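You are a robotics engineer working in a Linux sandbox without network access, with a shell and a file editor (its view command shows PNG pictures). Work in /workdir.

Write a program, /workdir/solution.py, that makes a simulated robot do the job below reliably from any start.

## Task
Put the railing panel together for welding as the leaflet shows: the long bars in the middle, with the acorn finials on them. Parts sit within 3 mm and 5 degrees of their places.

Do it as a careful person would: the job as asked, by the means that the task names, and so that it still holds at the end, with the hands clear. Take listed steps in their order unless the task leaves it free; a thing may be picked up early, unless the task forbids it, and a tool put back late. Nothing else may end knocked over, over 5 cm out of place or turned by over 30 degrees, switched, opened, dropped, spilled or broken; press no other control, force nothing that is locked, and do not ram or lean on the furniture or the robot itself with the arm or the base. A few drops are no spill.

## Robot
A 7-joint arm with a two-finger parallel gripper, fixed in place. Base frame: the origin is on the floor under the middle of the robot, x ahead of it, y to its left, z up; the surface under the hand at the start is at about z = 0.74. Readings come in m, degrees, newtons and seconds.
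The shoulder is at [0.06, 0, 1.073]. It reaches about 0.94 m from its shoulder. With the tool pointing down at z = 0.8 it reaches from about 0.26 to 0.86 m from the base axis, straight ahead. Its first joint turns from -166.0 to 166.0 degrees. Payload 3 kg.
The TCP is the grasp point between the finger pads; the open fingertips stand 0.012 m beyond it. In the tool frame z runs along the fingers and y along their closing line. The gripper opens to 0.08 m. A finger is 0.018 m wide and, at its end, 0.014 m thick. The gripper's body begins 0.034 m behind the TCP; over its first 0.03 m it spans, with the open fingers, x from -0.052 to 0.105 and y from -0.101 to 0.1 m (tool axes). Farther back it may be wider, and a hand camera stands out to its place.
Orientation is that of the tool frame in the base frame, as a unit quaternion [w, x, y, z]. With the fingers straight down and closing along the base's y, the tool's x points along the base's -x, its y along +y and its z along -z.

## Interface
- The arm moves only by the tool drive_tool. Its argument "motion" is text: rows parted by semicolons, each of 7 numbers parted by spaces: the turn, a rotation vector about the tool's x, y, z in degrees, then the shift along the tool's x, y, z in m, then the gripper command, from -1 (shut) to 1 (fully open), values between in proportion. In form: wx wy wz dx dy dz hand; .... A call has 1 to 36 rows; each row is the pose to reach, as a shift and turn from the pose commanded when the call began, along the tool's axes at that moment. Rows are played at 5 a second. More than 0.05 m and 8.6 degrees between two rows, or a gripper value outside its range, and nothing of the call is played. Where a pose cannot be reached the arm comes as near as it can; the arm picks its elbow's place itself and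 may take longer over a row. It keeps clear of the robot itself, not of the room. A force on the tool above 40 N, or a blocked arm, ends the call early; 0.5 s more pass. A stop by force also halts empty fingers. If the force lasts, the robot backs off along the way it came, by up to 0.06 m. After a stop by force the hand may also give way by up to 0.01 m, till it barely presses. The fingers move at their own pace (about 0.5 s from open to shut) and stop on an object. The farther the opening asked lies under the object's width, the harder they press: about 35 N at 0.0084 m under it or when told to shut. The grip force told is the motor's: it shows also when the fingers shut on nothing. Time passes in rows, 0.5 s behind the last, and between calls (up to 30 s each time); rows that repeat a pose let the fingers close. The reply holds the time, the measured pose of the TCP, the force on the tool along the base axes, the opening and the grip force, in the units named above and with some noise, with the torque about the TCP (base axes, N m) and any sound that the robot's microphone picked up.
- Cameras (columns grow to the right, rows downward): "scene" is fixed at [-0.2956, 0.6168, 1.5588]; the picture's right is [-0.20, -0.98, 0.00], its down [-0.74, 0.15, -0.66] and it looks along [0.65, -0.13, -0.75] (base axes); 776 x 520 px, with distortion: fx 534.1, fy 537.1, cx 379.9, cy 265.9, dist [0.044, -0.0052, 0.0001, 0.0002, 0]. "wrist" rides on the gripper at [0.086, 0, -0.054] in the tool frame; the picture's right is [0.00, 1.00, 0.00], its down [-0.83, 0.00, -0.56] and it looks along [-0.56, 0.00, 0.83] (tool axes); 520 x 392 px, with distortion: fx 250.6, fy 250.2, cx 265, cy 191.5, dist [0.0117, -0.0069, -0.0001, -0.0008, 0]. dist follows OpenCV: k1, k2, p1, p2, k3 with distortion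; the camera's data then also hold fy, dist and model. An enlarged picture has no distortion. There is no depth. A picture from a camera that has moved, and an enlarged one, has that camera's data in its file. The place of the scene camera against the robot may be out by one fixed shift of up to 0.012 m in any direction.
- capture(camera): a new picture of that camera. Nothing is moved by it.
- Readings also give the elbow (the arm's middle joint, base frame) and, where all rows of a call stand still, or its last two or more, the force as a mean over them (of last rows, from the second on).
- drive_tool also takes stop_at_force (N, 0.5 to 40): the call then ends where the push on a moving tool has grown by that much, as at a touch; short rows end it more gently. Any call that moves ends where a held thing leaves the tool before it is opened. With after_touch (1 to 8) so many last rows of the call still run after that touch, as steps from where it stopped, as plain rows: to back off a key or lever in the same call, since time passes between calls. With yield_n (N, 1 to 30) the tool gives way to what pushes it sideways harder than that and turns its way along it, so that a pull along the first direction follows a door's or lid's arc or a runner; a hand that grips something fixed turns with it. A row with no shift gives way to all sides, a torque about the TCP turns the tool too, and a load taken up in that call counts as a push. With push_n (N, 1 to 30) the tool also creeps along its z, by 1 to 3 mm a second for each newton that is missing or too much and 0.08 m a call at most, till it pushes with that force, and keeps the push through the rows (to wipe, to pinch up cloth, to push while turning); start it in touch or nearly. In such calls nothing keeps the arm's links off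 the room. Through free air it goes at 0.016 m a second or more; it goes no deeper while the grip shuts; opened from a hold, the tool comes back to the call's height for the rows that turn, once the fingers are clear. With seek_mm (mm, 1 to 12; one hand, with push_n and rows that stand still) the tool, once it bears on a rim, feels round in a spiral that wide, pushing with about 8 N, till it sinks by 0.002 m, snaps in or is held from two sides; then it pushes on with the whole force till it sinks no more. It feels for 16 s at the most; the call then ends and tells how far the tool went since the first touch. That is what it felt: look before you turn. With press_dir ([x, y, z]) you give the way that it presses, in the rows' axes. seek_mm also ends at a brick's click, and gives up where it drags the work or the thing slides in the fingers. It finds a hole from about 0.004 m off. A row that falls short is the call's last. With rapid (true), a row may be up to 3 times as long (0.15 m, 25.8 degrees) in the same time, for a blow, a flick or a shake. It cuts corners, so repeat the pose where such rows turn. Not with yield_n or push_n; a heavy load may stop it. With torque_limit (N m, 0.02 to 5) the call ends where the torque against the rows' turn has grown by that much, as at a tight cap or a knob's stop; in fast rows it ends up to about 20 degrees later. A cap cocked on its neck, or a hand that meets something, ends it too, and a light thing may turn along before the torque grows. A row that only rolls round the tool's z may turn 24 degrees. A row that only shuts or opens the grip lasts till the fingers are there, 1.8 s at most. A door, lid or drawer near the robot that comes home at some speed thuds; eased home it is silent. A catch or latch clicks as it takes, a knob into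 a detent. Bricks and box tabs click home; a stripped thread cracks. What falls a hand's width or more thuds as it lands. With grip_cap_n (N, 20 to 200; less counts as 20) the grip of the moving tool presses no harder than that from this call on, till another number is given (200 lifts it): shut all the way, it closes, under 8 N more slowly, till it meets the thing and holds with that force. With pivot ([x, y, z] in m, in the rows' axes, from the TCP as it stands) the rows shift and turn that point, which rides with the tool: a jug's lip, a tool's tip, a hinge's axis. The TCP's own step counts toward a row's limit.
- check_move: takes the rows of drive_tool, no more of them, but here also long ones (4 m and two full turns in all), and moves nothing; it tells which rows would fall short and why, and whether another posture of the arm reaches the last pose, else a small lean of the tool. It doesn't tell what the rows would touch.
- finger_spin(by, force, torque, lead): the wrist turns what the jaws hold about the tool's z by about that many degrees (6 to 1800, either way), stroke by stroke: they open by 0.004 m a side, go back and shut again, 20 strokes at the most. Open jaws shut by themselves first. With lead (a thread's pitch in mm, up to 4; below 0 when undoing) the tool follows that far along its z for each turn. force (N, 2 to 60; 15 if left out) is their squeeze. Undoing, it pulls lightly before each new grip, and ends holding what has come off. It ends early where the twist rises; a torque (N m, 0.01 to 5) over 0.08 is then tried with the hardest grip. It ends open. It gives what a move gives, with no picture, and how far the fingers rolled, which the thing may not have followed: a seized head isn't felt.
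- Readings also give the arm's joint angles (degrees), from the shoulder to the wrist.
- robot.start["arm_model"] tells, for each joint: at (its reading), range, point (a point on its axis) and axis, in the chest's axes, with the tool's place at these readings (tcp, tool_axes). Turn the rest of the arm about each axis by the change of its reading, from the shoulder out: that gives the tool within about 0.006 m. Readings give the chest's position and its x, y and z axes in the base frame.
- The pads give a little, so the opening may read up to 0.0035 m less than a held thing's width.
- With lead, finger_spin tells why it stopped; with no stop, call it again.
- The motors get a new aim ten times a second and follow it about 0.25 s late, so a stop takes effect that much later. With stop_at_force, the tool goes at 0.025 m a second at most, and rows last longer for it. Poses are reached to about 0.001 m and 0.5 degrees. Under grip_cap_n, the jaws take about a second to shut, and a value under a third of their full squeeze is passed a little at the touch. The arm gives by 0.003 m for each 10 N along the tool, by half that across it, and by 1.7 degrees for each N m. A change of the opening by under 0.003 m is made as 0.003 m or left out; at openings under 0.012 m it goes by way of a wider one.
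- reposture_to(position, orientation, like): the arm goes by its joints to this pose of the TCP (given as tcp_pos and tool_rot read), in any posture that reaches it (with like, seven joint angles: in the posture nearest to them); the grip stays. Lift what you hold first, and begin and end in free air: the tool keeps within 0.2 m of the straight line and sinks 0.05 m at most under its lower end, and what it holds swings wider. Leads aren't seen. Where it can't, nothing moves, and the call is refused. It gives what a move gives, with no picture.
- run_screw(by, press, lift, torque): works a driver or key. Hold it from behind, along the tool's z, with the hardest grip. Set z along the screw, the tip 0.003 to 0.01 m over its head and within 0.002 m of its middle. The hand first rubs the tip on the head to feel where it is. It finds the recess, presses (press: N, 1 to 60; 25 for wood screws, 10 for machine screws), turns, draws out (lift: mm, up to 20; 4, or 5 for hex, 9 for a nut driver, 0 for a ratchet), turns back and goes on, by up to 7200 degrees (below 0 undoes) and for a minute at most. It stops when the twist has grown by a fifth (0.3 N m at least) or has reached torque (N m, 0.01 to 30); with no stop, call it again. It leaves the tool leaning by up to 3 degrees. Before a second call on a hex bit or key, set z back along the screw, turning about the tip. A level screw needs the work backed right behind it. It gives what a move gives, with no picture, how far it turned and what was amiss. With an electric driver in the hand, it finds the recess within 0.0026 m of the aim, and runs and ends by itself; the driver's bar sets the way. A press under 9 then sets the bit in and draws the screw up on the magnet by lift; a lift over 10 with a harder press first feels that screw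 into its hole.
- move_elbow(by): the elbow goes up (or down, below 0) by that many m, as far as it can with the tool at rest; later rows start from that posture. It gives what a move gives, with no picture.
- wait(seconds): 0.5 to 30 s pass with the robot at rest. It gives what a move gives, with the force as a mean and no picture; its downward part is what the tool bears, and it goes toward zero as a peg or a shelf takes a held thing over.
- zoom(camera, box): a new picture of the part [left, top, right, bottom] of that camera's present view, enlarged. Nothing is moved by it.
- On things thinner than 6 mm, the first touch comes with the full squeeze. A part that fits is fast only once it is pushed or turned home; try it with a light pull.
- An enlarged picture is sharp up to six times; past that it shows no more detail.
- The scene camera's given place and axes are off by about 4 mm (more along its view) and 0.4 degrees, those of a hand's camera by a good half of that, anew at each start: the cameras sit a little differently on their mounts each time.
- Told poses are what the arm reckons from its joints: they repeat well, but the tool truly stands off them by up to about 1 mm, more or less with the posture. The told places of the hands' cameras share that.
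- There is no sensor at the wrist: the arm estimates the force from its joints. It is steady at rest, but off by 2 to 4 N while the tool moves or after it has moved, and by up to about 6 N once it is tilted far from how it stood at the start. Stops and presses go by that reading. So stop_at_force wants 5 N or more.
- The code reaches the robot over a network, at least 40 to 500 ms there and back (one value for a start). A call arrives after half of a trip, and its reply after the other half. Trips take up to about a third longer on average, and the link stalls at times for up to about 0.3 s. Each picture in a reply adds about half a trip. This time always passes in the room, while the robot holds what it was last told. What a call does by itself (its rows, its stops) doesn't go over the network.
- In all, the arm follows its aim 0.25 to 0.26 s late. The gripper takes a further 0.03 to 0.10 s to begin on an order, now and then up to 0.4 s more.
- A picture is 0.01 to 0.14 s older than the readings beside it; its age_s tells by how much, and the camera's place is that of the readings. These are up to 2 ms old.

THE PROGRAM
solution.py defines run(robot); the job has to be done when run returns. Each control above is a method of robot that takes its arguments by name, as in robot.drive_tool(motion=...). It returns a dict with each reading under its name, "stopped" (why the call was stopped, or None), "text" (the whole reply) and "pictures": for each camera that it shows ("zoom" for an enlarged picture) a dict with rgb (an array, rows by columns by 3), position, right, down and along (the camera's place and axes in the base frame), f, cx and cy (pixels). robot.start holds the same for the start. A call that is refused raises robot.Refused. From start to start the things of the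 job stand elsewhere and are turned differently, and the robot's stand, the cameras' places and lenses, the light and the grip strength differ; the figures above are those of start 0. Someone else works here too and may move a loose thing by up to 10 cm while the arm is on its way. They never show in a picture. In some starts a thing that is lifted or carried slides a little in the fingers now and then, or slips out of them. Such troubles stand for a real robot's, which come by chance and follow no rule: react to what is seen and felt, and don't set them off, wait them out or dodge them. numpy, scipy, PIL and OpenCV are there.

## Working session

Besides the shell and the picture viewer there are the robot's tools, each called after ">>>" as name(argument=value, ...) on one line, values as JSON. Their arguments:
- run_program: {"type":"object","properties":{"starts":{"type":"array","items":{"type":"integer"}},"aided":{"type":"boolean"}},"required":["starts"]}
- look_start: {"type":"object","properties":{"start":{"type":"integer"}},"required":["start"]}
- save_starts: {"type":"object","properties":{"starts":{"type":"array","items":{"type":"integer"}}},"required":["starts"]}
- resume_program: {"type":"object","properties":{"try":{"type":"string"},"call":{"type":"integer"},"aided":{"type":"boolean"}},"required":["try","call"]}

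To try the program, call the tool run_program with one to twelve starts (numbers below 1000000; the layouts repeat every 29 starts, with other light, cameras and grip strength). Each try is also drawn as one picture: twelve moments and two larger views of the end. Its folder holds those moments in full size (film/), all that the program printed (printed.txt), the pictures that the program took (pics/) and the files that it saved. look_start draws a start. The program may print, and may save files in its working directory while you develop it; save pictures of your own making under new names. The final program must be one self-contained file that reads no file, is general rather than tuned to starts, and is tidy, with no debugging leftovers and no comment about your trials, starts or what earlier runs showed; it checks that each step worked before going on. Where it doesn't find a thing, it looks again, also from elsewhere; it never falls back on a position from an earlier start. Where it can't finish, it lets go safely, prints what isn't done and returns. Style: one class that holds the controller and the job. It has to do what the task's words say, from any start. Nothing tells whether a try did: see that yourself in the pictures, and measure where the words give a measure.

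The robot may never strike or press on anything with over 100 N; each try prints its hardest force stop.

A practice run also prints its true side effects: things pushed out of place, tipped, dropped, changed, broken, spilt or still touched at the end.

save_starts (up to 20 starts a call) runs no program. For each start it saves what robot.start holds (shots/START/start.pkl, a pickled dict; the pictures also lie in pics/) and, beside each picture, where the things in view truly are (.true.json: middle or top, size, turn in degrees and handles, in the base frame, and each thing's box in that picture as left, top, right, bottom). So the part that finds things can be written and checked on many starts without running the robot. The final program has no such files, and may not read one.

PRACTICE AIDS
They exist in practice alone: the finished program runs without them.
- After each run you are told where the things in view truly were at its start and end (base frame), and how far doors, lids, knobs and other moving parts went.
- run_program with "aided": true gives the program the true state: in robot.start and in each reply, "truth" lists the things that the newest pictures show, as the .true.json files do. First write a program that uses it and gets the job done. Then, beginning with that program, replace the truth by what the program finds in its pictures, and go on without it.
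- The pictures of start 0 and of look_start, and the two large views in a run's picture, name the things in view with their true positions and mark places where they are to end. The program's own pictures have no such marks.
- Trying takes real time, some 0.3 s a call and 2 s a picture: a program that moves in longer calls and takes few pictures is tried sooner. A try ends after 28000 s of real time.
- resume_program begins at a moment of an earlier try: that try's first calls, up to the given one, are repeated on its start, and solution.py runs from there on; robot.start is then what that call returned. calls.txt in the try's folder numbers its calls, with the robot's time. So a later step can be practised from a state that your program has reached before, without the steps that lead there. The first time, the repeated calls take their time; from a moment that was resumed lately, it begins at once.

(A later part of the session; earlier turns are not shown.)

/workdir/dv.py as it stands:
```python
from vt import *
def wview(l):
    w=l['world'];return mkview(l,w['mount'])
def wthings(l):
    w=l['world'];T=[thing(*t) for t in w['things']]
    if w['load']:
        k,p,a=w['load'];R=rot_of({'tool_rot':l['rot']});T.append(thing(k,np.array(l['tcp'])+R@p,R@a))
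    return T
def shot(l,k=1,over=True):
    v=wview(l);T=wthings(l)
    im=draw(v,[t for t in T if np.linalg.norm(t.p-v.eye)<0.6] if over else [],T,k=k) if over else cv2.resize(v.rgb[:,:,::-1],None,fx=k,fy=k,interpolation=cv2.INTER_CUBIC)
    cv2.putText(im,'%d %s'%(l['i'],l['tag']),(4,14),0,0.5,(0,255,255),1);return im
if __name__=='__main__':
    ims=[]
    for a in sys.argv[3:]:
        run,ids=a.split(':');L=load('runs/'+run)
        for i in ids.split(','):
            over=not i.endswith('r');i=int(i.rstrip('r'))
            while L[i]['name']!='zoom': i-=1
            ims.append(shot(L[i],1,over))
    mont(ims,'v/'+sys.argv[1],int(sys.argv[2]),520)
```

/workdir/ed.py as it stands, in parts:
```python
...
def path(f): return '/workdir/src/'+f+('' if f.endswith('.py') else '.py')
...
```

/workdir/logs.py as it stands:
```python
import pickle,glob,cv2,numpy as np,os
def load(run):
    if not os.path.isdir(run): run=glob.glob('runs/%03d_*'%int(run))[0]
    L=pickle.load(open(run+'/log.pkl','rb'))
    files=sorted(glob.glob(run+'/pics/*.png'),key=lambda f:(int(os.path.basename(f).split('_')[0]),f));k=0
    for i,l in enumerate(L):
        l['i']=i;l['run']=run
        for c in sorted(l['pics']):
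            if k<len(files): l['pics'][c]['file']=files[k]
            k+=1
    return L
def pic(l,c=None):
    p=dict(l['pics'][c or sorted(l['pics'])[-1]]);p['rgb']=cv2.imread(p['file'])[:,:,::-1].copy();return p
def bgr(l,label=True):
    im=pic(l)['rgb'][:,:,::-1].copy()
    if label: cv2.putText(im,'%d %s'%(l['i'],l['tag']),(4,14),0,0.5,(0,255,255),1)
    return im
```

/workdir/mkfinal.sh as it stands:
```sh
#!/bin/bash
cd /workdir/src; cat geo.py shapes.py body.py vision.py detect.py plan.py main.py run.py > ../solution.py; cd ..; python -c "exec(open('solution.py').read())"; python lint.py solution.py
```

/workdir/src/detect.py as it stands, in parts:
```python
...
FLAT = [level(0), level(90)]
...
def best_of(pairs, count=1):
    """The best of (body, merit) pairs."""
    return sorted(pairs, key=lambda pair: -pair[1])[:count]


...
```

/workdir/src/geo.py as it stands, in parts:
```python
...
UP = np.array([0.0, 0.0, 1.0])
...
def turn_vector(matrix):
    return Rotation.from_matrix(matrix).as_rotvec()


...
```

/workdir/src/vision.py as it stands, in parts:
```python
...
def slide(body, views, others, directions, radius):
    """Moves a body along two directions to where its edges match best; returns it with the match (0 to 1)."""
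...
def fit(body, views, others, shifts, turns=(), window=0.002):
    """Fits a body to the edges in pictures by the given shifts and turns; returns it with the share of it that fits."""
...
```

```bash
cd /workdir && python dv.py a.png 4 030_start118:382,389,391,394,034_start246:509,516,518,521 2>/dev/null || python dv.py a.png 4 030_start118:382,389,391,394 034_start246:509,516,518,521; python - <<'EOF'
from logs import *
for r,a,b in (('030_start118',382,392),('034_start246',509,519)):
  L=load('runs/'+r)
  for l in L[a:b]:
    print(l['i'],l['name'],l['tag'],np.round(np.array(l['tcp'])*1e3,1),l['width'],l['reply'].get('stopped'),l['reply'].get('ft_force'),l['reply'].get('time_s'), len(l['args'].get('motion','').split(';')))
EOF
```

```text
382 zoom line_up [616.8 294.9 994.7] 0.0198 None None None 1
383 drive_tool insert [616.3 295.3 982.8] 0.0198 None [2.3, -2.9, -0.5] 820.4 2
384 drive_tool insert [615.1 294.1 872.2] 0.0198 None [-0.1, -1.3, 1.4] 825.9 23
385 drive_tool insert [615.2 294.  872.4] 0.0209 None [0.0, -1.5, 2.2] 827.5 1
386 drive_tool insert [615.2 294.  872.4] 0.0358 None [0.0, -1.6, 2.1] 828.7 1
387 drive_tool insert [615.1 293.9 902.5] 0.0358 None [2.5, -1.2, -1.9] 830.4 4
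388 drive_tool misfit [614.7 270.7 979.8] 0.0358 None [1.2, 1.0, -0.4] 835.4 21
389 zoom misfit [614.7 270.7 979.8] 0.0358 None None None 1
390 drive_tool misfit [518.  388.5 980. ] 0.0358 None [1.3, 0.5, -0.8] 838.5 9
391 zoom misfit [518.  388.5 980. ] 0.0358 None None None 1
509 zoom line_up [ 490.1 -108.7  994.2] 0.0197 None None None 1
510 drive_tool insert [ 489.5 -109.8  983.1] 0.0197 None [0.5, 1.0, -1.5] 1228.6 2
511 drive_tool insert [ 488.4 -109.6  869.1] 0.0197 None [0.0, 0.8, 0.5] 1234.3 24
512 drive_tool insert [ 488.4 -109.8  869.2] 0.0209 None [-0.5, -0.4, 1.1] 1236.0 1
513 drive_tool insert [ 488.4 -109.8  869.3] 0.0358 None [-0.3, -0.5, 1.1] 1237.3 1
514 drive_tool insert [ 488.1 -109.4  899.2] 0.0358 None [1.9, 0.1, -1.1] 1239.0 4
515 drive_tool misfit [ 477.  -129.5  979.2] 0.0358 None [0.5, 2.1, -1.8] 1244.2 21
516 zoom misfit [ 477.  -129.5  979.2] 0.0358 None None None 1
517 drive_tool misfit [446.5  19.5 979.7] 0.0358 None [0.2, 0.0, -2.8] 1247.5 9
518 zoom misfit [446.5  19.5 979.7] 0.0358 None None None 1
```

View /workdir/v/a.png

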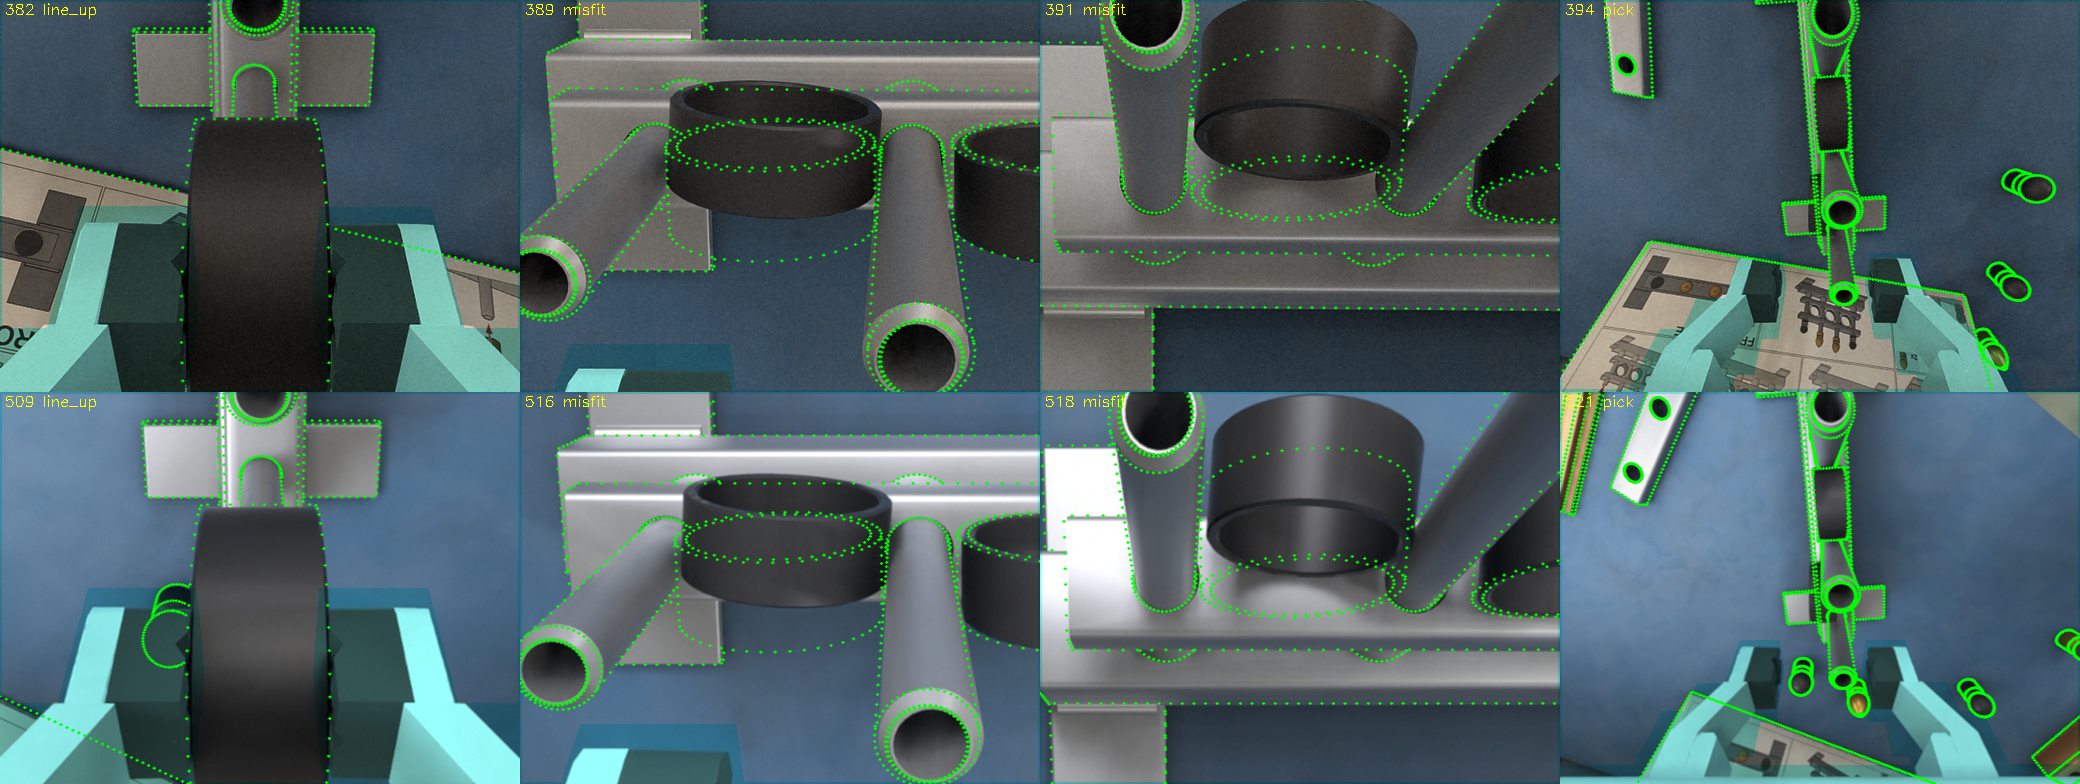

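```bash
cd /workdir && cat > t74.py <<'EOF'
from t16 import *
import glob,sys
def job(run):
    L=load(run);out=[]
    idx=[l['i'] for l in L if l['name']=='zoom' and l['tag']=='misfit' and sum(t[0]=='rail' and t[1][2]>.86 for t in l['world']['things'])==1]
    if len(idx)<2: return
    V=[wview(L[i]) for i in idx[:2]];T=wthings(L[idx[0]]);base=[t for t in T if t.kind=='base'][0]
    base2=fit(base,V,[t for t in T if t is not base and np.linalg.norm(t.p-base.p)<.25],[(d,0.002) for d in np.eye(3)],[(UP,.2)],0.004)[0]
    for r in sorted((t for t in T if t.kind=='ring'),key=lambda t:(t.p-base.p)@base.axes[:,0]):
        cov=[t for t in T if t is not r and np.linalg.norm(t.p-r.p)<.25]
        g=(r,slide(r,V,cov,FLAT,0.01)[0])
        p,s=best_of(fit(x,V,cov,[(d,0.002) for d in FLAT]+[(UP,0.001)],[(UP,5)]) for x in g)[0]
        d=(p.p-r.p)@base.axes*1e3;out.append('(%5.1f %5.1f %4.1f s%.2f)%s'%(d[0],d[1],np.degrees(turn_vector(p.axes@r.axes.T))[2],s,'*' if np.hypot(*d[:2])>2.5 else ' '))
    print(run[5:].ljust(13),*out,np.round((base2.p-base.p)@base.axes*1e3,1),flush=True)
for run in sorted(glob.glob('runs/02[567]_*')+glob.glob('runs/03*_*')):
    if os.path.exists(run+'/log.pkl'): job(run)
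EOF
python t74.py
```

```text
025_start20   ( -1.4   0.9 -0.1 s0.81)  ( -2.1   0.7  0.9 s0.81)  (  1.6   0.0  1.0 s0.78)  [-0.3 -0.1  0.2]
025_start21   ( -1.0   0.6  0.2 s0.78)  ( -0.8  -0.5 -0.9 s0.80)  (  1.4   0.5  0.3 s0.71)  [-0.7 -0.3 -0.1]
025_start22   ( -0.8  -1.2  0.3 s0.88)  ( -0.8   0.2 -0.4 s0.92)  ( -0.2   0.1 -1.1 s0.83)  [ 0.  -0.1 -0. ]
025_start23   ( -1.7   0.1 -0.9 s0.72)  ( -1.0   1.3  0.0 s0.72)  ( -0.9   0.2 -0.4 s0.83)  [ 0.1  0.  -0.2]
025_start24   (  0.4   1.3 -4.1 s0.81)  ( -0.6  -0.3  0.1 s0.71)  (  1.0  -0.2  0.1 s0.87)  [0.5 0.6 0.1]
025_start45   (  0.6   0.1 -0.6 s0.71)  ( -0.2   1.2  0.3 s0.73)  (  1.5   0.5 -0.5 s0.69)  [ 0.   0.1 -0.2]
025_start48   ( -0.1   0.5 -0.7 s0.85)  ( -1.3  -0.1 -0.3 s0.87)  (  0.5  -1.1 -0.5 s0.88)  [-0.6  0.2  0. ]
026_start41   (  0.3   1.2 -0.0 s0.67)  ( -1.9   0.1 -0.0 s0.81)  (  0.0  -0.3 -0.9 s0.74)  [-0.1  0.3 -0.4]
026_start44   (  0.2   0.1  0.2 s0.81)  ( -0.5   1.0  0.1 s0.91)  ( -0.2   1.1  0.2 s0.93)  [-0.   0.2 -0.1]
026_start47   ( -1.5  -0.0  0.8 s0.84)  ( -0.2   0.7 -1.0 s0.83)  ( -0.5   0.6  0.7 s0.86)  [-0.4  0.5  0.1]
026_start49   ( -0.1   0.7  0.4 s0.69)  ( -1.5  -1.5 -1.8 s0.82)  (  1.3  -0.4  0.2 s0.67)  [-0.5 -0.8 -0.6]
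026_start50   (  0.1   0.1 -0.6 s0.83)  ( -0.3  -1.5 -1.5 s0.91)  ( -0.2   0.0 -0.2 s0.90)  [ 0.  -0.2 -0.4]
026_start51   ( -0.4   1.1 -0.7 s0.75)  ( -1.9  -0.5 -0.8 s0.85)  (  1.7   0.6  1.3 s0.77)  [-0.1  0.5 -0.2]
026_start52   (  0.8   0.5 -0.6 s0.84)  ( -0.3   0.1 -0.1 s0.89)  ( -0.1   0.5 -0.3 s0.82)  [-0.1  0.8 -0.4]
026_start75   ( -0.3   0.6  0.9 s0.73)  (  0.2   0.4 -1.0 s0.88)  (  0.6   1.3  0.2 s0.63)  [-0.3  0.  -0. ]
027_start12   ( -0.8  -0.5 -0.1 s0.86)  ( -2.2  -0.4 -0.1 s0.92)  (  0.8  -0.1 -0.1 s0.84)  [-0.5 -0.  -0.2]
027_start14   ( -0.1   0.4  0.1 s0.82)  ( -0.2  -0.0 -0.3 s0.92)  (  0.8   0.1  0.8 s0.93)  [ 0.7  0.3 -0.6]
027_start53   (  1.0   0.6 -0.3 s0.81)  (  0.3   0.6  0.1 s0.85)  ( -0.8   1.4 -0.8 s0.86)  [-0.1  0.3 -0.1]
027_start54   (  0.3  -0.3  0.2 s0.57)  (  1.1  -0.9  0.7 s0.65)  (  1.3   0.3  0.9 s0.74)  [ 0.5  0.3 -0.4]
027_start56   ( -0.6  -0.0 -0.5 s0.84)  ( -0.8   0.4  0.1 s0.68)  (  1.5   0.5 -0.1 s0.65)  [-0.2 -0.  -0.3]
027_start6    ( -0.8   0.5 -0.1 s0.82)  (  1.6  -0.0 -0.7 s0.84)  (  0.0  -0.7 -0.7 s0.80)  [-0.4 -0.2 -0.1]
027_start7    ( -2.6  -0.7 -1.5 s0.56)* (  0.2  -0.8  0.0 s0.66)  ( -0.5  -1.4 -0.2 s0.70)  [ 0.2 -0.3 -0.2]
027_start8    ( -1.1   0.3  0.7 s0.79)  (  1.2   0.1  0.2 s0.89)  (  1.6   0.9  0.4 s0.87)  [-0.2  0.  -0.1]
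027_start9    (  0.9   0.6  0.4 s0.82)  (  1.9   0.8  0.9 s0.83)  (  0.6  -0.3  1.5 s0.72)  [ 0.9  0.2 -0.7]
030_start118  ( -0.3   0.9 -1.0 s0.76)  ( -0.6   0.6  0.3 s0.88)  (  1.7  -0.3  0.6 s0.85)  [ 0.1  0.3 -0.5]
030_start127  ( -0.9  -1.0  1.0 s0.85)  ( -0.9  -0.2 -0.5 s0.84)  (  0.6   0.1 -0.2 s0.78)  [ 0.3 -0.1 -0. ]
030_start58   ( -0.5  -0.6 -0.7 s0.81)  ( -2.2   0.1  0.3 s0.87)  (  0.3  -0.5 -0.9 s0.84)  [-0.1  0.  -0.3]
030_start59   (  0.8   0.5  1.2 s0.56)  (  0.5   0.5  0.7 s0.76)  (  1.6   0.5 -0.5 s0.74)  [-0.1  0.2 -0.6]
030_start68   ( -1.5   0.6 -0.9 s0.81)  ( -1.5   0.1  0.6 s0.81)  ( -1.1  -0.4  0.1 s0.77)  [-0.2  0.5  0.5]
030_start71   (  0.2   0.7 -0.9 s0.79)  ( -1.1  -0.1 -0.5 s0.69)  (  1.4   0.5 -0.5 s0.62)  [-0.3  0.2 -0.2]
030_start74   (  0.2   0.8 -0.3 s0.79)  ( -0.0  -0.4 -1.1 s0.79)  (  0.9   0.7 -0.4 s0.89)  [ 0.4  0.6 -0.6]
034_start202  ( -0.8  -0.4  0.1 s0.84)  (  1.1  -0.2 -0.1 s0.87)  (  0.1  -1.4 -0.4 s0.87)  [-0.   0.1 -0.3]
034_start211  ( -1.0  -0.1 -0.5 s0.60)  (  0.1  -2.0 -2.4 s0.78)  (  0.8  -1.0  1.0 s0.69)  [ 0.   0.2 -0.1]
034_start227  (  0.4   0.6  0.9 s0.73)  (  0.4  -0.6 -0.1 s0.74)  (  0.7   1.3  0.4 s0.88)  [ 0.7  0.3 -0.3]
034_start228  (  0.5  -0.2  0.2 s0.63)  (  2.1  -0.3 -0.5 s0.68)  (  0.7   0.4 -0.5 s0.69)  [ 0.8  0.  -0.3]
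034_start233  ( -0.3  -1.0 -2.3 s0.55)  (  1.6   0.3  0.0 s0.61)  (  1.0  -1.5 -0.8 s0.71)  [-0.3 -0.4  0.6]
034_start246  ( -2.1  -0.1 -0.8 s0.89)  ( -0.1  -0.2  0.0 s0.77)  ( -0.8  -0.2 -0.6 s0.92)  [-0.2 -0.2  0. ]
034_start259  (  0.3  -0.1  0.1 s0.85)  ( -0.4   0.1  0.2 s0.90)  (  1.6  -0.5  0.2 s0.87)  [ 0.2  0.3 -0.2]
```

```bash
cd /workdir && ./mkfinal.sh && cp solution.py final_a.py; grep -n "#" solution.py | cut -c1-130
```

```text
unused method __init__
unused run
twice []
unread fields ['slopes', 'offsets', 'weights', 'spans', 'margin', 'release']
120 0
125 0
130 0
140 0
2002 lines
18:# Geometry and the arm's posture
122:# Models of the parts
277:# The room that the hand and the arm take
330:# Fitting models to pictures
591:# Finding things on the table
593:# The plan is a grid of cells over the ground around the robot.
945:# The panel as the leaflet shows it
970:# Planning holds and moves
1035:# Degrees about the vertical and about the tool's x that the closing fingers make good, with their costs.
1037:# Margins that the hand keeps from other things, with their costs.
1039:# How much wider than a part the fingers open for it, as a rule and in a tight spot.
1163:# Planning pushes for parts that the hand can't take where they lie
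1286:# The robot at work
1298:    # Where successive attempts at a place aim: mm along and across the panel.
1316:    # Moving
1428:    # What is known
1456:    # Seeing
1694:    # Handling
```

>>> run_program(starts=[235,231,207,208,229,216,209,210,218,221])

```text
start 235: the program ran to its end; ended at 955 s after 500 calls; force stops 0; side effects: none; picture: runs/035_start235/film.png
truly, at the start (base frame, m): railing base middle [0.504, 0.33, 0.758], turned -45.0 degrees; short round bar middle [0.233, 0.594, 0.82], turned -45.0 degrees; spacer sleeve middle [0.395, 0.558, 0.752], turned 42.0 degrees; ball finial middle [0.512, 0.577, 0.763], turned 24.0 degrees; long round bar middle [0.339, 0.7, 0.834], turned -45.0 degrees; spacer sleeve middle [0.178, 0.483, 0.752], turned 57.0 degrees; acorn finial middle [0.441, 0.518, 0.764], turned -139.0 degrees; long round bar middle [0.269, 0.629, 0.834], turned -45.0 degrees; spacer sleeve middle [0.566, 0.495, 0.752], turned 31.0 degrees; acorn finial middle [0.322, 0.521, 0.764], turned -26.0 degrees; short round bar middle [0.304, 0.665, 0.82], turned -45.0 degrees; spacer sleeve middle [0.456, 0.23, 0.752], turned 144.0 degrees; ball finial middle [0.371, 0.74, 0.763], turned -178.0 degrees; drilled rail middle [0.694, 0.334, 0.747], turned -29.0 degrees; drilled rail middle [0.72, 0.133, 0.747], turned 46.0 degrees; tube ring middle [0.479, 0.174, 0.764], turned 114.0 degrees
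truly, at the end (base frame, m): railing base middle [0.504, 0.33, 0.758], turned -45.0 degrees; short round bar middle [0.575, 0.261, 0.824], turned -45.0 degrees; spacer sleeve middle [0.481, 0.353, 0.788], turned -33.0 degrees; ball finial middle [0.575, 0.26, 0.909], turned 24.0 degrees; long round bar middle [0.481, 0.353, 0.839], turned -45.0 degrees; spacer sleeve middle [0.527, 0.307, 0.788], turned 11.0 degrees; acorn finial middle [0.482, 0.353, 0.938], turned -124.0 degrees; long round bar middle [0.528, 0.307, 0.838], turned -45.0 degrees; spacer sleeve middle [0.574, 0.261, 0.788], turned 74.0 degrees; acorn finial middle [0.528, 0.307, 0.938], turned -11.0 degrees; short round bar middle [0.434, 0.4, 0.824], turned -45.0 degrees; spacer sleeve middle [0.433, 0.4, 0.788], turned 159.0 degrees; ball finial middle [0.434, 0.4, 0.909], turned 122.0 degrees; drilled rail middle [0.504, 0.329, 0.872], turned -45.0 degrees; drilled rail middle [0.504, 0.33, 0.808], turned 136.0 degrees; tube ring middle [0.458, 0.375, 0.84], turned 135.0 degrees
Setback: the acorn finial is not seen at its place.

start 231: the program ran to its end; ended at 1127 s after 576 calls; force stops 0; side effects: none; picture: runs/035_start231/film.png
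truly, at the start (base frame, m): railing base middle [0.4, 0.293, 0.758], turned 120.0 degrees; short round bar middle [0.163, 0.523, 0.82], turned -45.0 degrees; spacer sleeve middle [0.195, 0.306, 0.752], turned 149.0 degrees; ball finial middle [0.595, 0.35, 0.763], turned -5.0 degrees; long round bar middle [0.269, 0.629, 0.834], turned -45.0 degrees; spacer sleeve middle [0.326, 0.174, 0.752], turned -93.0 degrees; acorn finial middle [0.556, 0.393, 0.764], turned -50.0 degrees; long round bar middle [0.198, 0.559, 0.834], turned -45.0 degrees; spacer sleeve middle [0.421, 0.678, 0.752], turned 102.0 degrees; acorn finial middle [0.329, 0.596, 0.764], turned 65.0 degrees; short round bar middle [0.233, 0.594, 0.82], turned -45.0 degrees; spacer sleeve middle [0.027, 0.528, 0.752], turned -170.0 degrees; ball finial middle [0.61, 0.431, 0.763], turned 35.0 degrees; drilled rail middle [0.633, 0.204, 0.747], turned -149.0 degrees; drilled rail middle [0.723, 0.105, 0.747], turned 41.0 degrees; tube ring middle [0.882, 0.086, 0.764], turned -56.0 degrees
truly, at the end (base frame, m): railing base middle [0.4, 0.293, 0.758], turned 120.0 degrees; short round bar middle [0.45, 0.208, 0.824], turned -59.0 degrees; spacer sleeve middle [0.383, 0.322, 0.788], turned 104.0 degrees; ball finial middle [0.45, 0.207, 0.909], turned -4.0 degrees; long round bar middle [0.384, 0.322, 0.838], turned -45.0 degrees; spacer sleeve middle [0.45, 0.207, 0.788], turned 148.0 degrees; acorn finial middle [0.417, 0.265, 0.938], turned -50.0 degrees; long round bar middle [0.417, 0.265, 0.838], turned -44.0 degrees; spacer sleeve middle [0.35, 0.379, 0.788], turned 28.0 degrees; acorn finial middle [0.384, 0.322, 0.938], turned 50.0 degrees; short round bar middle [0.35, 0.379, 0.824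], turned -57.0 degrees; spacer sleeve middle [0.417, 0.265, 0.788], turned 132.0 degrees; ball finial middle [0.351, 0.378, 0.909], turned 50.0 degrees; drilled rail middle [0.401, 0.293, 0.808], turned -60.0 degrees; drilled rail middle [0.401, 0.293, 0.872], turned 120.0 degrees; tube ring middle [0.367, 0.35, 0.84], turned -60.0 degrees
Setback: something new lies next to the rail.
Setback: something new lies next to the rail.

start 207: the program ran to its end; ended at 1215 s after 572 calls; force stops 0; side effects: none; picture: runs/035_start207/film.png
truly, at the start (base frame, m): railing base middle [0.442, 0.292, 0.758], turned 127.0 degrees; short round bar middle [0.198, 0.559, 0.82], turned -45.0 degrees; spacer sleeve middle [0.52, 0.502, 0.752], turned 177.0 degrees; ball finial middle [0.372, 0.618, 0.763], turned -109.0 degrees; long round bar middle [0.304, 0.665, 0.834], turned -45.0 degrees; spacer sleeve middle [0.109, 0.486, 0.752], turned -106.0 degrees; acorn finial middle [0.582, 0.536, 0.764], turned 34.0 degrees; long round bar middle [0.233, 0.594, 0.834], turned -45.0 degrees; spacer sleeve middle [0.2, 0.393, 0.752], turned -177.0 degrees; acorn finial middle [0.467, 0.555, 0.764], turned -51.0 degrees; short round bar middle [0.269, 0.629, 0.82], turned -45.0 degrees; spacer sleeve middle [0.199, 0.491, 0.752], turned 150.0 degrees; ball finial middle [0.198, 0.705, 0.763], turned -15.0 degrees; drilled rail middle [0.628, 0.376, 0.747], turned -79.0 degrees; drilled rail middle [0.695, 0.2, 0.747], turned 59.0 degrees; tube ring middle [0.597, -0.013, 0.764], turned -70.0 degrees
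truly, at the end (base frame, m): railing base middle [0.442, 0.292, 0.758], turned 127.0 degrees; short round bar middle [0.501, 0.213, 0.824], turned -53.0 degrees; spacer sleeve middle [0.501, 0.213, 0.788], turned 72.0 degrees; ball finial middle [0.502, 0.213, 0.909], turned -117.0 degrees; long round bar middle [0.462, 0.265, 0.838], turned -39.0 degrees; spacer sleeve middle [0.422, 0.319, 0.788], turned 152.0 degrees; acorn finial middle [0.422, 0.318, 0.938], turned -3.0 degrees; long round bar middle [0.421, 0.318, 0.838], turned -41.0 degrees; spacer sleeve middle [0.461, 0.266, 0.788], turned 166.0 degrees; acorn finial middle [0.462, 0.266, 0.938], turned -59.0 degrees; short round bar middle [0.382, 0.371, 0.824], turned -53.0 degrees; spacer sleeve middle [0.382, 0.37, 0.788], turned 82.0 degrees; ball finial middle [0.382, 0.37, 0.909], turned -23.0 degrees; drilled rail middle [0.442, 0.292, 0.872], turned -53.0 degrees; drilled rail middle [0.441, 0.292, 0.808], turned 127.0 degrees; tube ring middle [0.482, 0.24, 0.84], turned 128.0 degrees
Setback: the long bar slipped out of the fingers.
Setback: the sleeve slipped out of the fingers.
Setback: the sleeve slipped out of the fingers.

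start 208: the program ran to its end; ended at 1068 s after 554 calls; force stops 0; side effects: none; picture: runs/035_start208/film.png
truly, at the start (base frame, m): railing base middle [0.276, 0.426, 0.758], turned 135.0 degrees; short round bar middle [0.056, 0.629, 0.82], turned -45.0 degrees; spacer sleeve middle [0.109, 0.529, 0.752], turned 31.0 degrees; ball finial middle [0.358, 0.672, 0.763], turned -132.0 degrees; long round bar middle [0.162, 0.735, 0.834], turned -45.0 degrees; spacer sleeve middle [0.387, 0.626, 0.752], turned -149.0 degrees; acorn finial middle [0.486, 0.57, 0.764], turned 174.0 degrees; long round bar middle [0.092, 0.665, 0.834], turned -45.0 degrees; spacer sleeve middle [0.366, 0.543, 0.752], turned 89.0 degrees; acorn finial middle [0.29, 0.585, 0.764], turned 91.0 degrees; short round bar middle [0.127, 0.7, 0.82], turned -45.0 degrees; spacer sleeve middle [0.263, 0.738, 0.752], turned 4.0 degrees; ball finial middle [0.48, 0.494, 0.763], turned 169.0 degrees; drilled rail middle [0.538, 0.338, 0.747], turned -142.0 degrees; drilled rail middle [0.561, 0.198, 0.747], turned -155.0 degrees; tube ring middle [0.221, 0.331, 0.764], turned -2.0 degrees
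truly, at the end (base frame, m): railing base middle [0.276, 0.426, 0.758], turned 135.0 degrees; short round bar middle [0.347, 0.356, 0.824], turned -45.0 degrees; spacer sleeve middle [0.3, 0.402, 0.788], turned 107.0 degrees; ball finial middle [0.206, 0.496, 0.909], turned -9.0 degrees; long round bar middle [0.253, 0.449, 0.838], turned -44.0 degrees; spacer sleeve middle [0.206, 0.496, 0.788], turned 43.0 degrees; acorn finial middle [0.3, 0.403, 0.938], turned 174.0 degrees; long round bar middle [0.3, 0.403, 0.838], turned -45.0 degrees; spacer sleeve middle [0.252, 0.45, 0.788], turned 132.0 degrees; acorn finial middle [0.253, 0.45, 0.938], turned 109.0 degrees; short round bar middle [0.206, 0.496, 0.824], turned -45.0 degrees; spacer sleeve middle [0.346, 0.357, 0.788], turned 51.0 degrees; ball finial middle [0.346, 0.356, 0.909], turned 139.0 degrees; drilled rail middle [0.276, 0.426, 0.808], turned -45.0 degrees; drilled rail middle [0.277, 0.426, 0.872], turned -45.0 degrees; tube ring middle [0.23, 0.472, 0.84], turned -45.0 degrees
Setback: the sleeve slipped out of the fingers.
Setback: the sleeve slipped out of the fingers.
Setback: the ball finial is not where it was.

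start 229: the program ran to its end; ended at 865 s after 508 calls; force stops 0; side effects: none; picture: runs/035_start229/film.png
truly, at the start (base frame, m): railing base middle [0.499, 0.425, 0.758], turned -129.0 degrees; short round bar middle [0.163, 0.594, 0.82], turned -45.0 degrees; spacer sleeve middle [0.429, 0.637, 0.752], turned 146.0 degrees; ball finial middle [0.356, 0.582, 0.763], turned 171.0 degrees; long round bar middle [0.269, 0.7, 0.834], turned -45.0 degrees; spacer sleeve middle [0.381, 0.265, 0.752], turned 166.0 degrees; acorn finial middle [0.292, 0.451, 0.764], turned -86.0 degrees; long round bar middle [0.198, 0.629, 0.834], turned -45.0 degrees; spacer sleeve middle [0.148, 0.451, 0.752], turned -138.0 degrees; acorn finial middle [0.365, 0.675, 0.764], turned -159.0 degrees; short round bar middle [0.233, 0.665, 0.82], turned -45.0 degrees; spacer sleeve middle [0.215, 0.49, 0.752], turned 167.0 degrees; ball finial middle [0.377, 0.488, 0.763], turned 118.0 degrees; drilled rail middle [0.868, 0.137, 0.747], turned 102.0 degrees; drilled rail middle [0.669, 0.261, 0.747], turned 24.0 degrees; tube ring middle [0.624, 0.046, 0.764], turned 25.0 degrees
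truly, at the end (base frame, m): railing base middle [0.499, 0.425, 0.758], turned -129.0 degrees; short round bar middle [0.436, 0.348, 0.824], turned -40.0 degrees; spacer sleeve middle [0.561, 0.502, 0.788], turned 136.0 degrees; ball finial middle [0.436, 0.348, 0.909], turned 177.0 degrees; long round bar middle [0.519, 0.451, 0.838], turned -39.0 degrees; spacer sleeve middle [0.436, 0.349, 0.788], turned 172.0 degrees; acorn finial middle [0.519, 0.451, 0.938], turned -80.0 degrees; long round bar middle [0.478, 0.399, 0.838], turned -39.0 degrees; spacer sleeve middle [0.478, 0.4, 0.788], turned -102.0 degrees; acorn finial middle [0.477, 0.399, 0.938], turned -153.0 degrees; short round bar middle [0.561, 0.501, 0.824], turned -39.0 degrees; spacer sleeve middle [0.52, 0.45, 0.788], turned 176.0 degrees; ball finial middle [0.561, 0.502, 0.909], turned 124.0 degrees; drilled rail middle [0.497, 0.425, 0.872], turned 51.0 degrees; drilled rail middle [0.498, 0.425, 0.808], turned 51.0 degrees; tube ring middle [0.498, 0.424, 0.84], turned 51.0 degrees
Setback: the sleeve is not where it was.

start 216: the program ran to its end; ended at 910 s after 499 calls; force stops 0; side effects: none; picture: runs/035_start216/film.png
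truly, at the start (base frame, m): railing base middle [0.284, -0.351, 0.758], turned 49.0 degrees; short round bar middle [0.559, -0.057, 0.82], turned -135.0 degrees; spacer sleeve middle [0.409, -0.132, 0.752], turned 84.0 degrees; ball finial middle [0.622, -0.351, 0.763], turned 138.0 degrees; long round bar middle [0.665, -0.163, 0.834], turned -135.0 degrees; spacer sleeve middle [0.313, -0.138, 0.752], turned -146.0 degrees; acorn finial middle [0.741, -0.114, 0.764], turned -18.0 degrees; long round bar middle [0.594, -0.092, 0.834], turned -135.0 degrees; spacer sleeve middle [0.14, -0.283, 0.752], turned -63.0 degrees; acorn finial middle [0.575, -0.185, 0.764], turned 146.0 degrees; short round bar middle [0.629, -0.127, 0.82], turned -135.0 degrees; spacer sleeve middle [0.588, -0.001, 0.752], turned -4.0 degrees; ball finial middle [0.503, -0.232, 0.763], turned 111.0 degrees; drilled rail middle [0.42, -0.477, 0.747], turned -108.0 degrees; drilled rail middle [0.114, -0.565, 0.747], turned -44.0 degrees; tube ring middle [0.155, -0.738, 0.764], turned 178.0 degrees
truly, at the end (base frame, m): railing base middle [0.284, -0.351, 0.758], turned 49.0 degrees; short round bar middle [0.22, -0.426, 0.824], turned -162.0 degrees; spacer sleeve middle [0.263, -0.376, 0.788], turned 54.0 degrees; ball finial middle [0.22, -0.426, 0.909], turned 129.0 degrees; long round bar middle [0.306, -0.326, 0.838], turned -132.0 degrees; spacer sleeve middle [0.348, -0.276, 0.788], turned 173.0 degrees; acorn finial middle [0.262, -0.377, 0.938], turned -14.0 degrees; long round bar middle [0.263, -0.376, 0.838], turned -132.0 degrees; spacer sleeve middle [0.22, -0.427, 0.788], turned -58.0 degrees; acorn finial middle [0.306, -0.326, 0.938], turned 106.0 degrees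; short round bar middle [0.348, -0.276, 0.824], turned -161.0 degrees; spacer sleeve middle [0.305, -0.325, 0.788], turned -77.0 degrees; ball finial middle [0.349, -0.275, 0.909], turned 115.0 degrees; drilled rail middle [0.285, -0.351, 0.808], turned -131.0 degrees; drilled rail middle [0.284, -0.35, 0.872], turned -130.0 degrees; tube ring middle [0.24, -0.402, 0.84], turned 49.0 degrees
Setback: the ball finial is not where it was.

start 209: the program ran to its end; ended at 1238 s after 639 calls; force stops 0; side effects: none; picture: runs/035_start209/film.png
truly, at the start (base frame, m): railing base middle [0.513, 0.298, 0.758], turned 142.0 degrees; short round bar middle [0.163, 0.594, 0.82], turned -45.0 degrees; spacer sleeve middle [0.387, 0.492, 0.752], turned -116.0 degrees; ball finial middle [0.308, 0.773, 0.763], turned -2.0 degrees; long round bar middle [0.269, 0.7, 0.834], turned -45.0 degrees; spacer sleeve middle [0.22, 0.747, 0.752], turned 155.0 degrees; acorn finial middle [0.522, 0.496, 0.764], turned 62.0 degrees; long round bar middle [0.198, 0.629, 0.834], turned -45.0 degrees; spacer sleeve middle [0.156, 0.513, 0.752], turned 161.0 degrees; acorn finial middle [0.358, 0.567, 0.764], turned 0.0 degrees; short round bar middle [0.233, 0.665, 0.82], turned -45.0 degrees; spacer sleeve middle [0.162, 0.448, 0.752], turned -129.0 degrees; ball finial middle [0.254, 0.551, 0.763], turned -61.0 degrees; drilled rail middle [0.349, 0.258, 0.747], turned -54.0 degrees; drilled rail middle [0.718, 0.195, 0.747], turned 37.0 degrees; tube ring middle [0.877, 0.231, 0.764], turned -139.0 degrees
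truly, at the end (base frame, m): railing base middle [0.514, 0.297, 0.758], turned 142.0 degrees; short round bar middle [0.594, 0.236, 0.825], turned -49.0 degrees; spacer sleeve middle [0.54, 0.277, 0.788], turned -79.0 degrees; ball finial middle [0.438, 0.358, 0.909], turned -70.0 degrees; long round bar middle [0.541, 0.277, 0.839], turned -50.0 degrees; spacer sleeve middle [0.436, 0.358, 0.788], turned 71.0 degrees; acorn finial middle [0.491, 0.317, 0.938], turned 68.0 degrees; long round bar middle [0.489, 0.317, 0.839], turned -178.0 degrees; spacer sleeve middle [0.593, 0.237, 0.788], turned -42.0 degrees; acorn finial middle [0.543, 0.276, 0.938], turned -9.0 degrees; short round bar middle [0.437, 0.358, 0.825], turned -27.0 degrees; spacer sleeve middle [0.488, 0.317, 0.788], turned 86.0 degrees; ball finial middle [0.597, 0.236, 0.909], turned -98.0 degrees; drilled rail middle [0.515, 0.297, 0.808], turned 143.0 degrees; drilled rail middle [0.517, 0.297, 0.872], turned 142.0 degrees; tube ring middle [0.463, 0.338, 0.84], turned 142.0 degrees
Setback: the long bar slipped out of the fingers.
Setback: the ring slipped out of the fingers.
Setback: the arm was stopped on its way.
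Setback: something new lies next to the ball finial.

start 210: the program ran to its end; ended at 1058 s after 530 calls; force stops 0; side effects: none; picture: runs/035_start210/film.png
truly, at the start (base frame, m): railing base middle [0.489, 0.164, 0.758], turned -136.0 degrees; short round bar middle [0.198, 0.488, 0.82], turned -45.0 degrees; spacer sleeve middle [0.334, 0.196, 0.752], turned 159.0 degrees; ball finial middle [0.44, 0.515, 0.763], turned -168.0 degrees; long round bar middle [0.304, 0.594, 0.834], turned -45.0 degrees; spacer sleeve middle [0.231, 0.61, 0.752], turned 167.0 degrees; acorn finial middle [0.652, 0.345, 0.764], turned 69.0 degrees; long round bar middle [0.233, 0.523, 0.834], turned -45.0 degrees; spacer sleeve middle [0.328, 0.447, 0.752], turned -131.0 degrees; acorn finial middle [0.53, 0.4, 0.764], turned -120.0 degrees; short round bar middle [0.269, 0.559, 0.82], turned -45.0 degrees; spacer sleeve middle [0.274, 0.406, 0.752], turned -174.0 degrees; ball finial middle [0.633, 0.436, 0.763], turned 160.0 degrees; drilled rail middle [0.612, 0.136, 0.747], turned 44.0 degrees; drilled rail middle [0.69, 0.107, 0.747], turned -126.0 degrees; tube ring middle [0.656, -0.007, 0.764], turned -60.0 degrees
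truly, at the end (base frame, m): railing base middle [0.489, 0.164, 0.758], turned -136.0 degrees; short round bar middle [0.56, 0.233, 0.824], turned -47.0 degrees; spacer sleeve middle [0.466, 0.141, 0.788], turned -36.0 degrees; ball finial middle [0.417, 0.095, 0.909], turned -168.0 degrees; long round bar middle [0.513, 0.187, 0.838], turned -46.0 degrees; spacer sleeve middle [0.418, 0.096, 0.788], turned -14.0 degrees; acorn finial middle [0.513, 0.187, 0.938], turned 68.0 degrees; long round bar middle [0.465, 0.141, 0.838], turned -61.0 degrees; spacer sleeve middle [0.512, 0.187, 0.788], turned 169.0 degrees; acorn finial middle [0.465, 0.141, 0.938], turned -136.0 degrees; short round bar middle [0.418, 0.096, 0.824], turned -45.0 degrees; spacer sleeve middle [0.561, 0.233, 0.788], turned 39.0 degrees; ball finial middle [0.561, 0.233, 0.909], turned 159.0 degrees; drilled rail middle [0.489, 0.163, 0.872], turned 44.0 degrees; drilled rail middle [0.489, 0.164, 0.808], turned -136.0 degrees; tube ring middle [0.488, 0.165, 0.84], turned 46.0 degrees
Setback: the sleeve is not where it was.

start 218: the program ran to its end; ended at 921 s after 466 calls; force stops 0; side effects: none; picture: runs/035_start218/film.png
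truly, at the start (base frame, m): railing base middle [0.481, 0.289, 0.758], turned -109.0 degrees; short round bar middle [0.127, 0.559, 0.82], turned -45.0 degrees; spacer sleeve middle [0.007, 0.511, 0.752], turned 161.0 degrees; ball finial middle [0.179, 0.426, 0.763], turned -115.0 degrees; long round bar middle [0.233, 0.665, 0.834], turned -45.0 degrees; spacer sleeve middle [0.299, 0.524, 0.752], turned -151.0 degrees; long round bar middle [0.163, 0.594, 0.834], turned -45.0 degrees; spacer sleeve middle [0.343, 0.464, 0.752], turned 110.0 degrees; acorn finial middle [0.488, 0.564, 0.764], turned 120.0 degrees; short round bar middle [0.198, 0.629, 0.82], turned -45.0 degrees; spacer sleeve middle [0.258, 0.273, 0.752], turned 58.0 degrees; ball finial middle [0.556, 0.51, 0.763], turned -106.0 degrees; drilled rail middle [0.594, -0.058, 0.747], turned -36.0 degrees; drilled rail middle [0.776, 0.306, 0.747], turned 47.0 degrees; tube ring middle [0.524, 0.095, 0.764], turned 32.0 degrees; tube ring middle [0.624, 0.167, 0.764], turned 91.0 degrees
truly, at the end (base frame, m): railing base middle [0.481, 0.289, 0.758], turned -109.0 degrees; short round bar middle [0.45, 0.195, 0.824], turned -109.0 degrees; spacer sleeve middle [0.513, 0.383, 0.788], turned 128.0 degrees; ball finial middle [0.514, 0.383, 0.909], turned -119.0 degrees; long round bar middle [0.492, 0.32, 0.838], turned -50.0 degrees; spacer sleeve middle [0.45, 0.196, 0.788], turned 146.0 degrees; acorn finial middle [0.47, 0.258, 0.938], turned -54.0 degrees; long round bar middle [0.471, 0.258, 0.838], turned -49.0 degrees; spacer sleeve middle [0.492, 0.321, 0.788], turned 46.0 degrees; acorn finial middle [0.492, 0.321, 0.938], turned 117.0 degrees; short round bar middle [0.513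, 0.383, 0.824], turned -108.0 degrees; spacer sleeve middle [0.471, 0.258, 0.788], turned -20.0 degrees; ball finial middle [0.449, 0.195, 0.909], turned -109.0 degrees; drilled rail middle [0.481, 0.288, 0.872], turned 72.0 degrees; drilled rail middle [0.482, 0.29, 0.808], turned 71.0 degrees; tube ring middle [0.503, 0.351, 0.84], turned 71.0 degrees

start 221: the program ran to its end; ended at 983 s after 513 calls; force stops 0; side effects: none; picture: runs/035_start221/film.png
truly, at the start (base frame, m): railing base middle [0.475, 0.272, 0.758], turned -47.0 degrees; short round bar middle [0.163, 0.523, 0.82], turned -45.0 degrees; spacer sleeve middle [0.279, 0.262, 0.752], turned -32.0 degrees; ball finial middle [0.478, 0.494, 0.763], turned 139.0 degrees; long round bar middle [0.269, 0.629, 0.834], turned -45.0 degrees; spacer sleeve middle [0.361, 0.466, 0.752], turned -16.0 degrees; acorn finial middle [0.623, 0.276, 0.764], turned -4.0 degrees; long round bar middle [0.198, 0.559, 0.834], turned -45.0 degrees; spacer sleeve middle [0.137, 0.389, 0.752], turned -24.0 degrees; acorn finial middle [0.39, 0.546, 0.764], turned 11.0 degrees; short round bar middle [0.233, 0.594, 0.82], turned -45.0 degrees; spacer sleeve middle [0.558, 0.34, 0.752], turned -83.0 degrees; ball finial middle [0.545, 0.452, 0.763], turned -130.0 degrees; drilled rail middle [0.568, -0.048, 0.747], turned 131.0 degrees; drilled rail middle [0.858, -0.009, 0.747], turned 77.0 degrees; tube ring middle [0.755, 0.238, 0.764], turned -9.0 degrees
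truly, at the end (base frame, m): railing base middle [0.475, 0.272, 0.758], turned -47.0 degrees; short round bar middle [0.543, 0.199, 0.824], turned -47.0 degrees; spacer sleeve middle [0.453, 0.296, 0.788], turned -109.0 degrees; ball finial middle [0.409, 0.345, 0.909], turned 137.0 degrees; long round bar middle [0.453, 0.296, 0.838], turned -47.0 degrees; spacer sleeve middle [0.542, 0.199, 0.788], turned -168.0 degrees; acorn finial middle [0.453, 0.297, 0.938], turned 54.0 degrees; long round bar middle [0.498, 0.248, 0.838], turned -47.0 degrees; spacer sleeve middle [0.497, 0.248, 0.788], turned -41.0 degrees; acorn finial middle [0.498, 0.248, 0.938], turned 9.0 degrees; short round bar middle [0.408, 0.345, 0.824], turned -47.0 degrees; spacer sleeve middle [0.409, 0.345, 0.788], turned -131.0 degrees; ball finial middle [0.543, 0.198, 0.909], turned -132.0 degrees; drilled rail middle [0.476, 0.272, 0.808], turned 132.0 degrees; drilled rail middle [0.476, 0.271, 0.872], turned 133.0 degrees; tube ring middle [0.477, 0.272, 0.84], turned 132.0 degrees
Setback: the rail has been shifted.
```

```bash
cd /workdir; ls; ls runs | tail -12; cmp solution.py final_a.py && echo same; wc solution.py
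```

```text
cache
cal.pkl
dv.py
e1.py
e2.py
e3.py
e4.py
e5.py
e6.py
ed.py
final_a.py
fix.pkl
lib0.py
lint.py
logs.py
mc1.txt
mc2.txt
mc3.txt
mc4.txt
meas.py
mk.sh
mkfinal.sh
mont.py
o1.txt
o2.txt
old.py
ov.py
pics
r1.txt
r2.txt
replay.py
runs
shots
show.py
sm.sh
solution.py
src
src_v1
src_v2
src_v3
src_v4
src_v5
src_v6
src_v7
src_v8
src_v9
start0
t1.py
t10.py
t11.py
t12.py
t13.py
t14.py
t15.py
t16.py
t17.py
t18.py
t19.py
t2.py
t20.py
t21.py
t22.py
t23.py
t24.py
t25.py
t26.py
t27.py
t28.py
t29.py
t3.py
t30.py
t31.py
t32.py
t33.py
t34.py
t35.py
t36.py
t4.py
t40.py
t41.py
t42.py
t43.py
t44.py
t45.py
t46.py
t47.py
t48.py
t49.py
t5.py
t50.py
t51.py
t52.py
t6.py
t60.py
t61.py
t62.py
t63.py
t64.py
t65.py
t66.py
t67.py
t68.py
t69.py
t7.py
t70.py
t71.py
t72.py
t73.py
t74.py
t75.py
t76.py
t77.py
t8.py
t9.py
tidy1.py
tr.sh
trk.py
v
vt.py
world0.pkl
world1.pkl
world10.pkl
world13.pkl
world3.pkl
world6.pkl
world7.pkl
world9.pkl
wrap.py
034_start246
034_start259
035_start207
035_start208
035_start209
035_start210
035_start216
035_start218
035_start221
035_start229
035_start231
035_start235
same
  2001  13086 103276 solution.py
```

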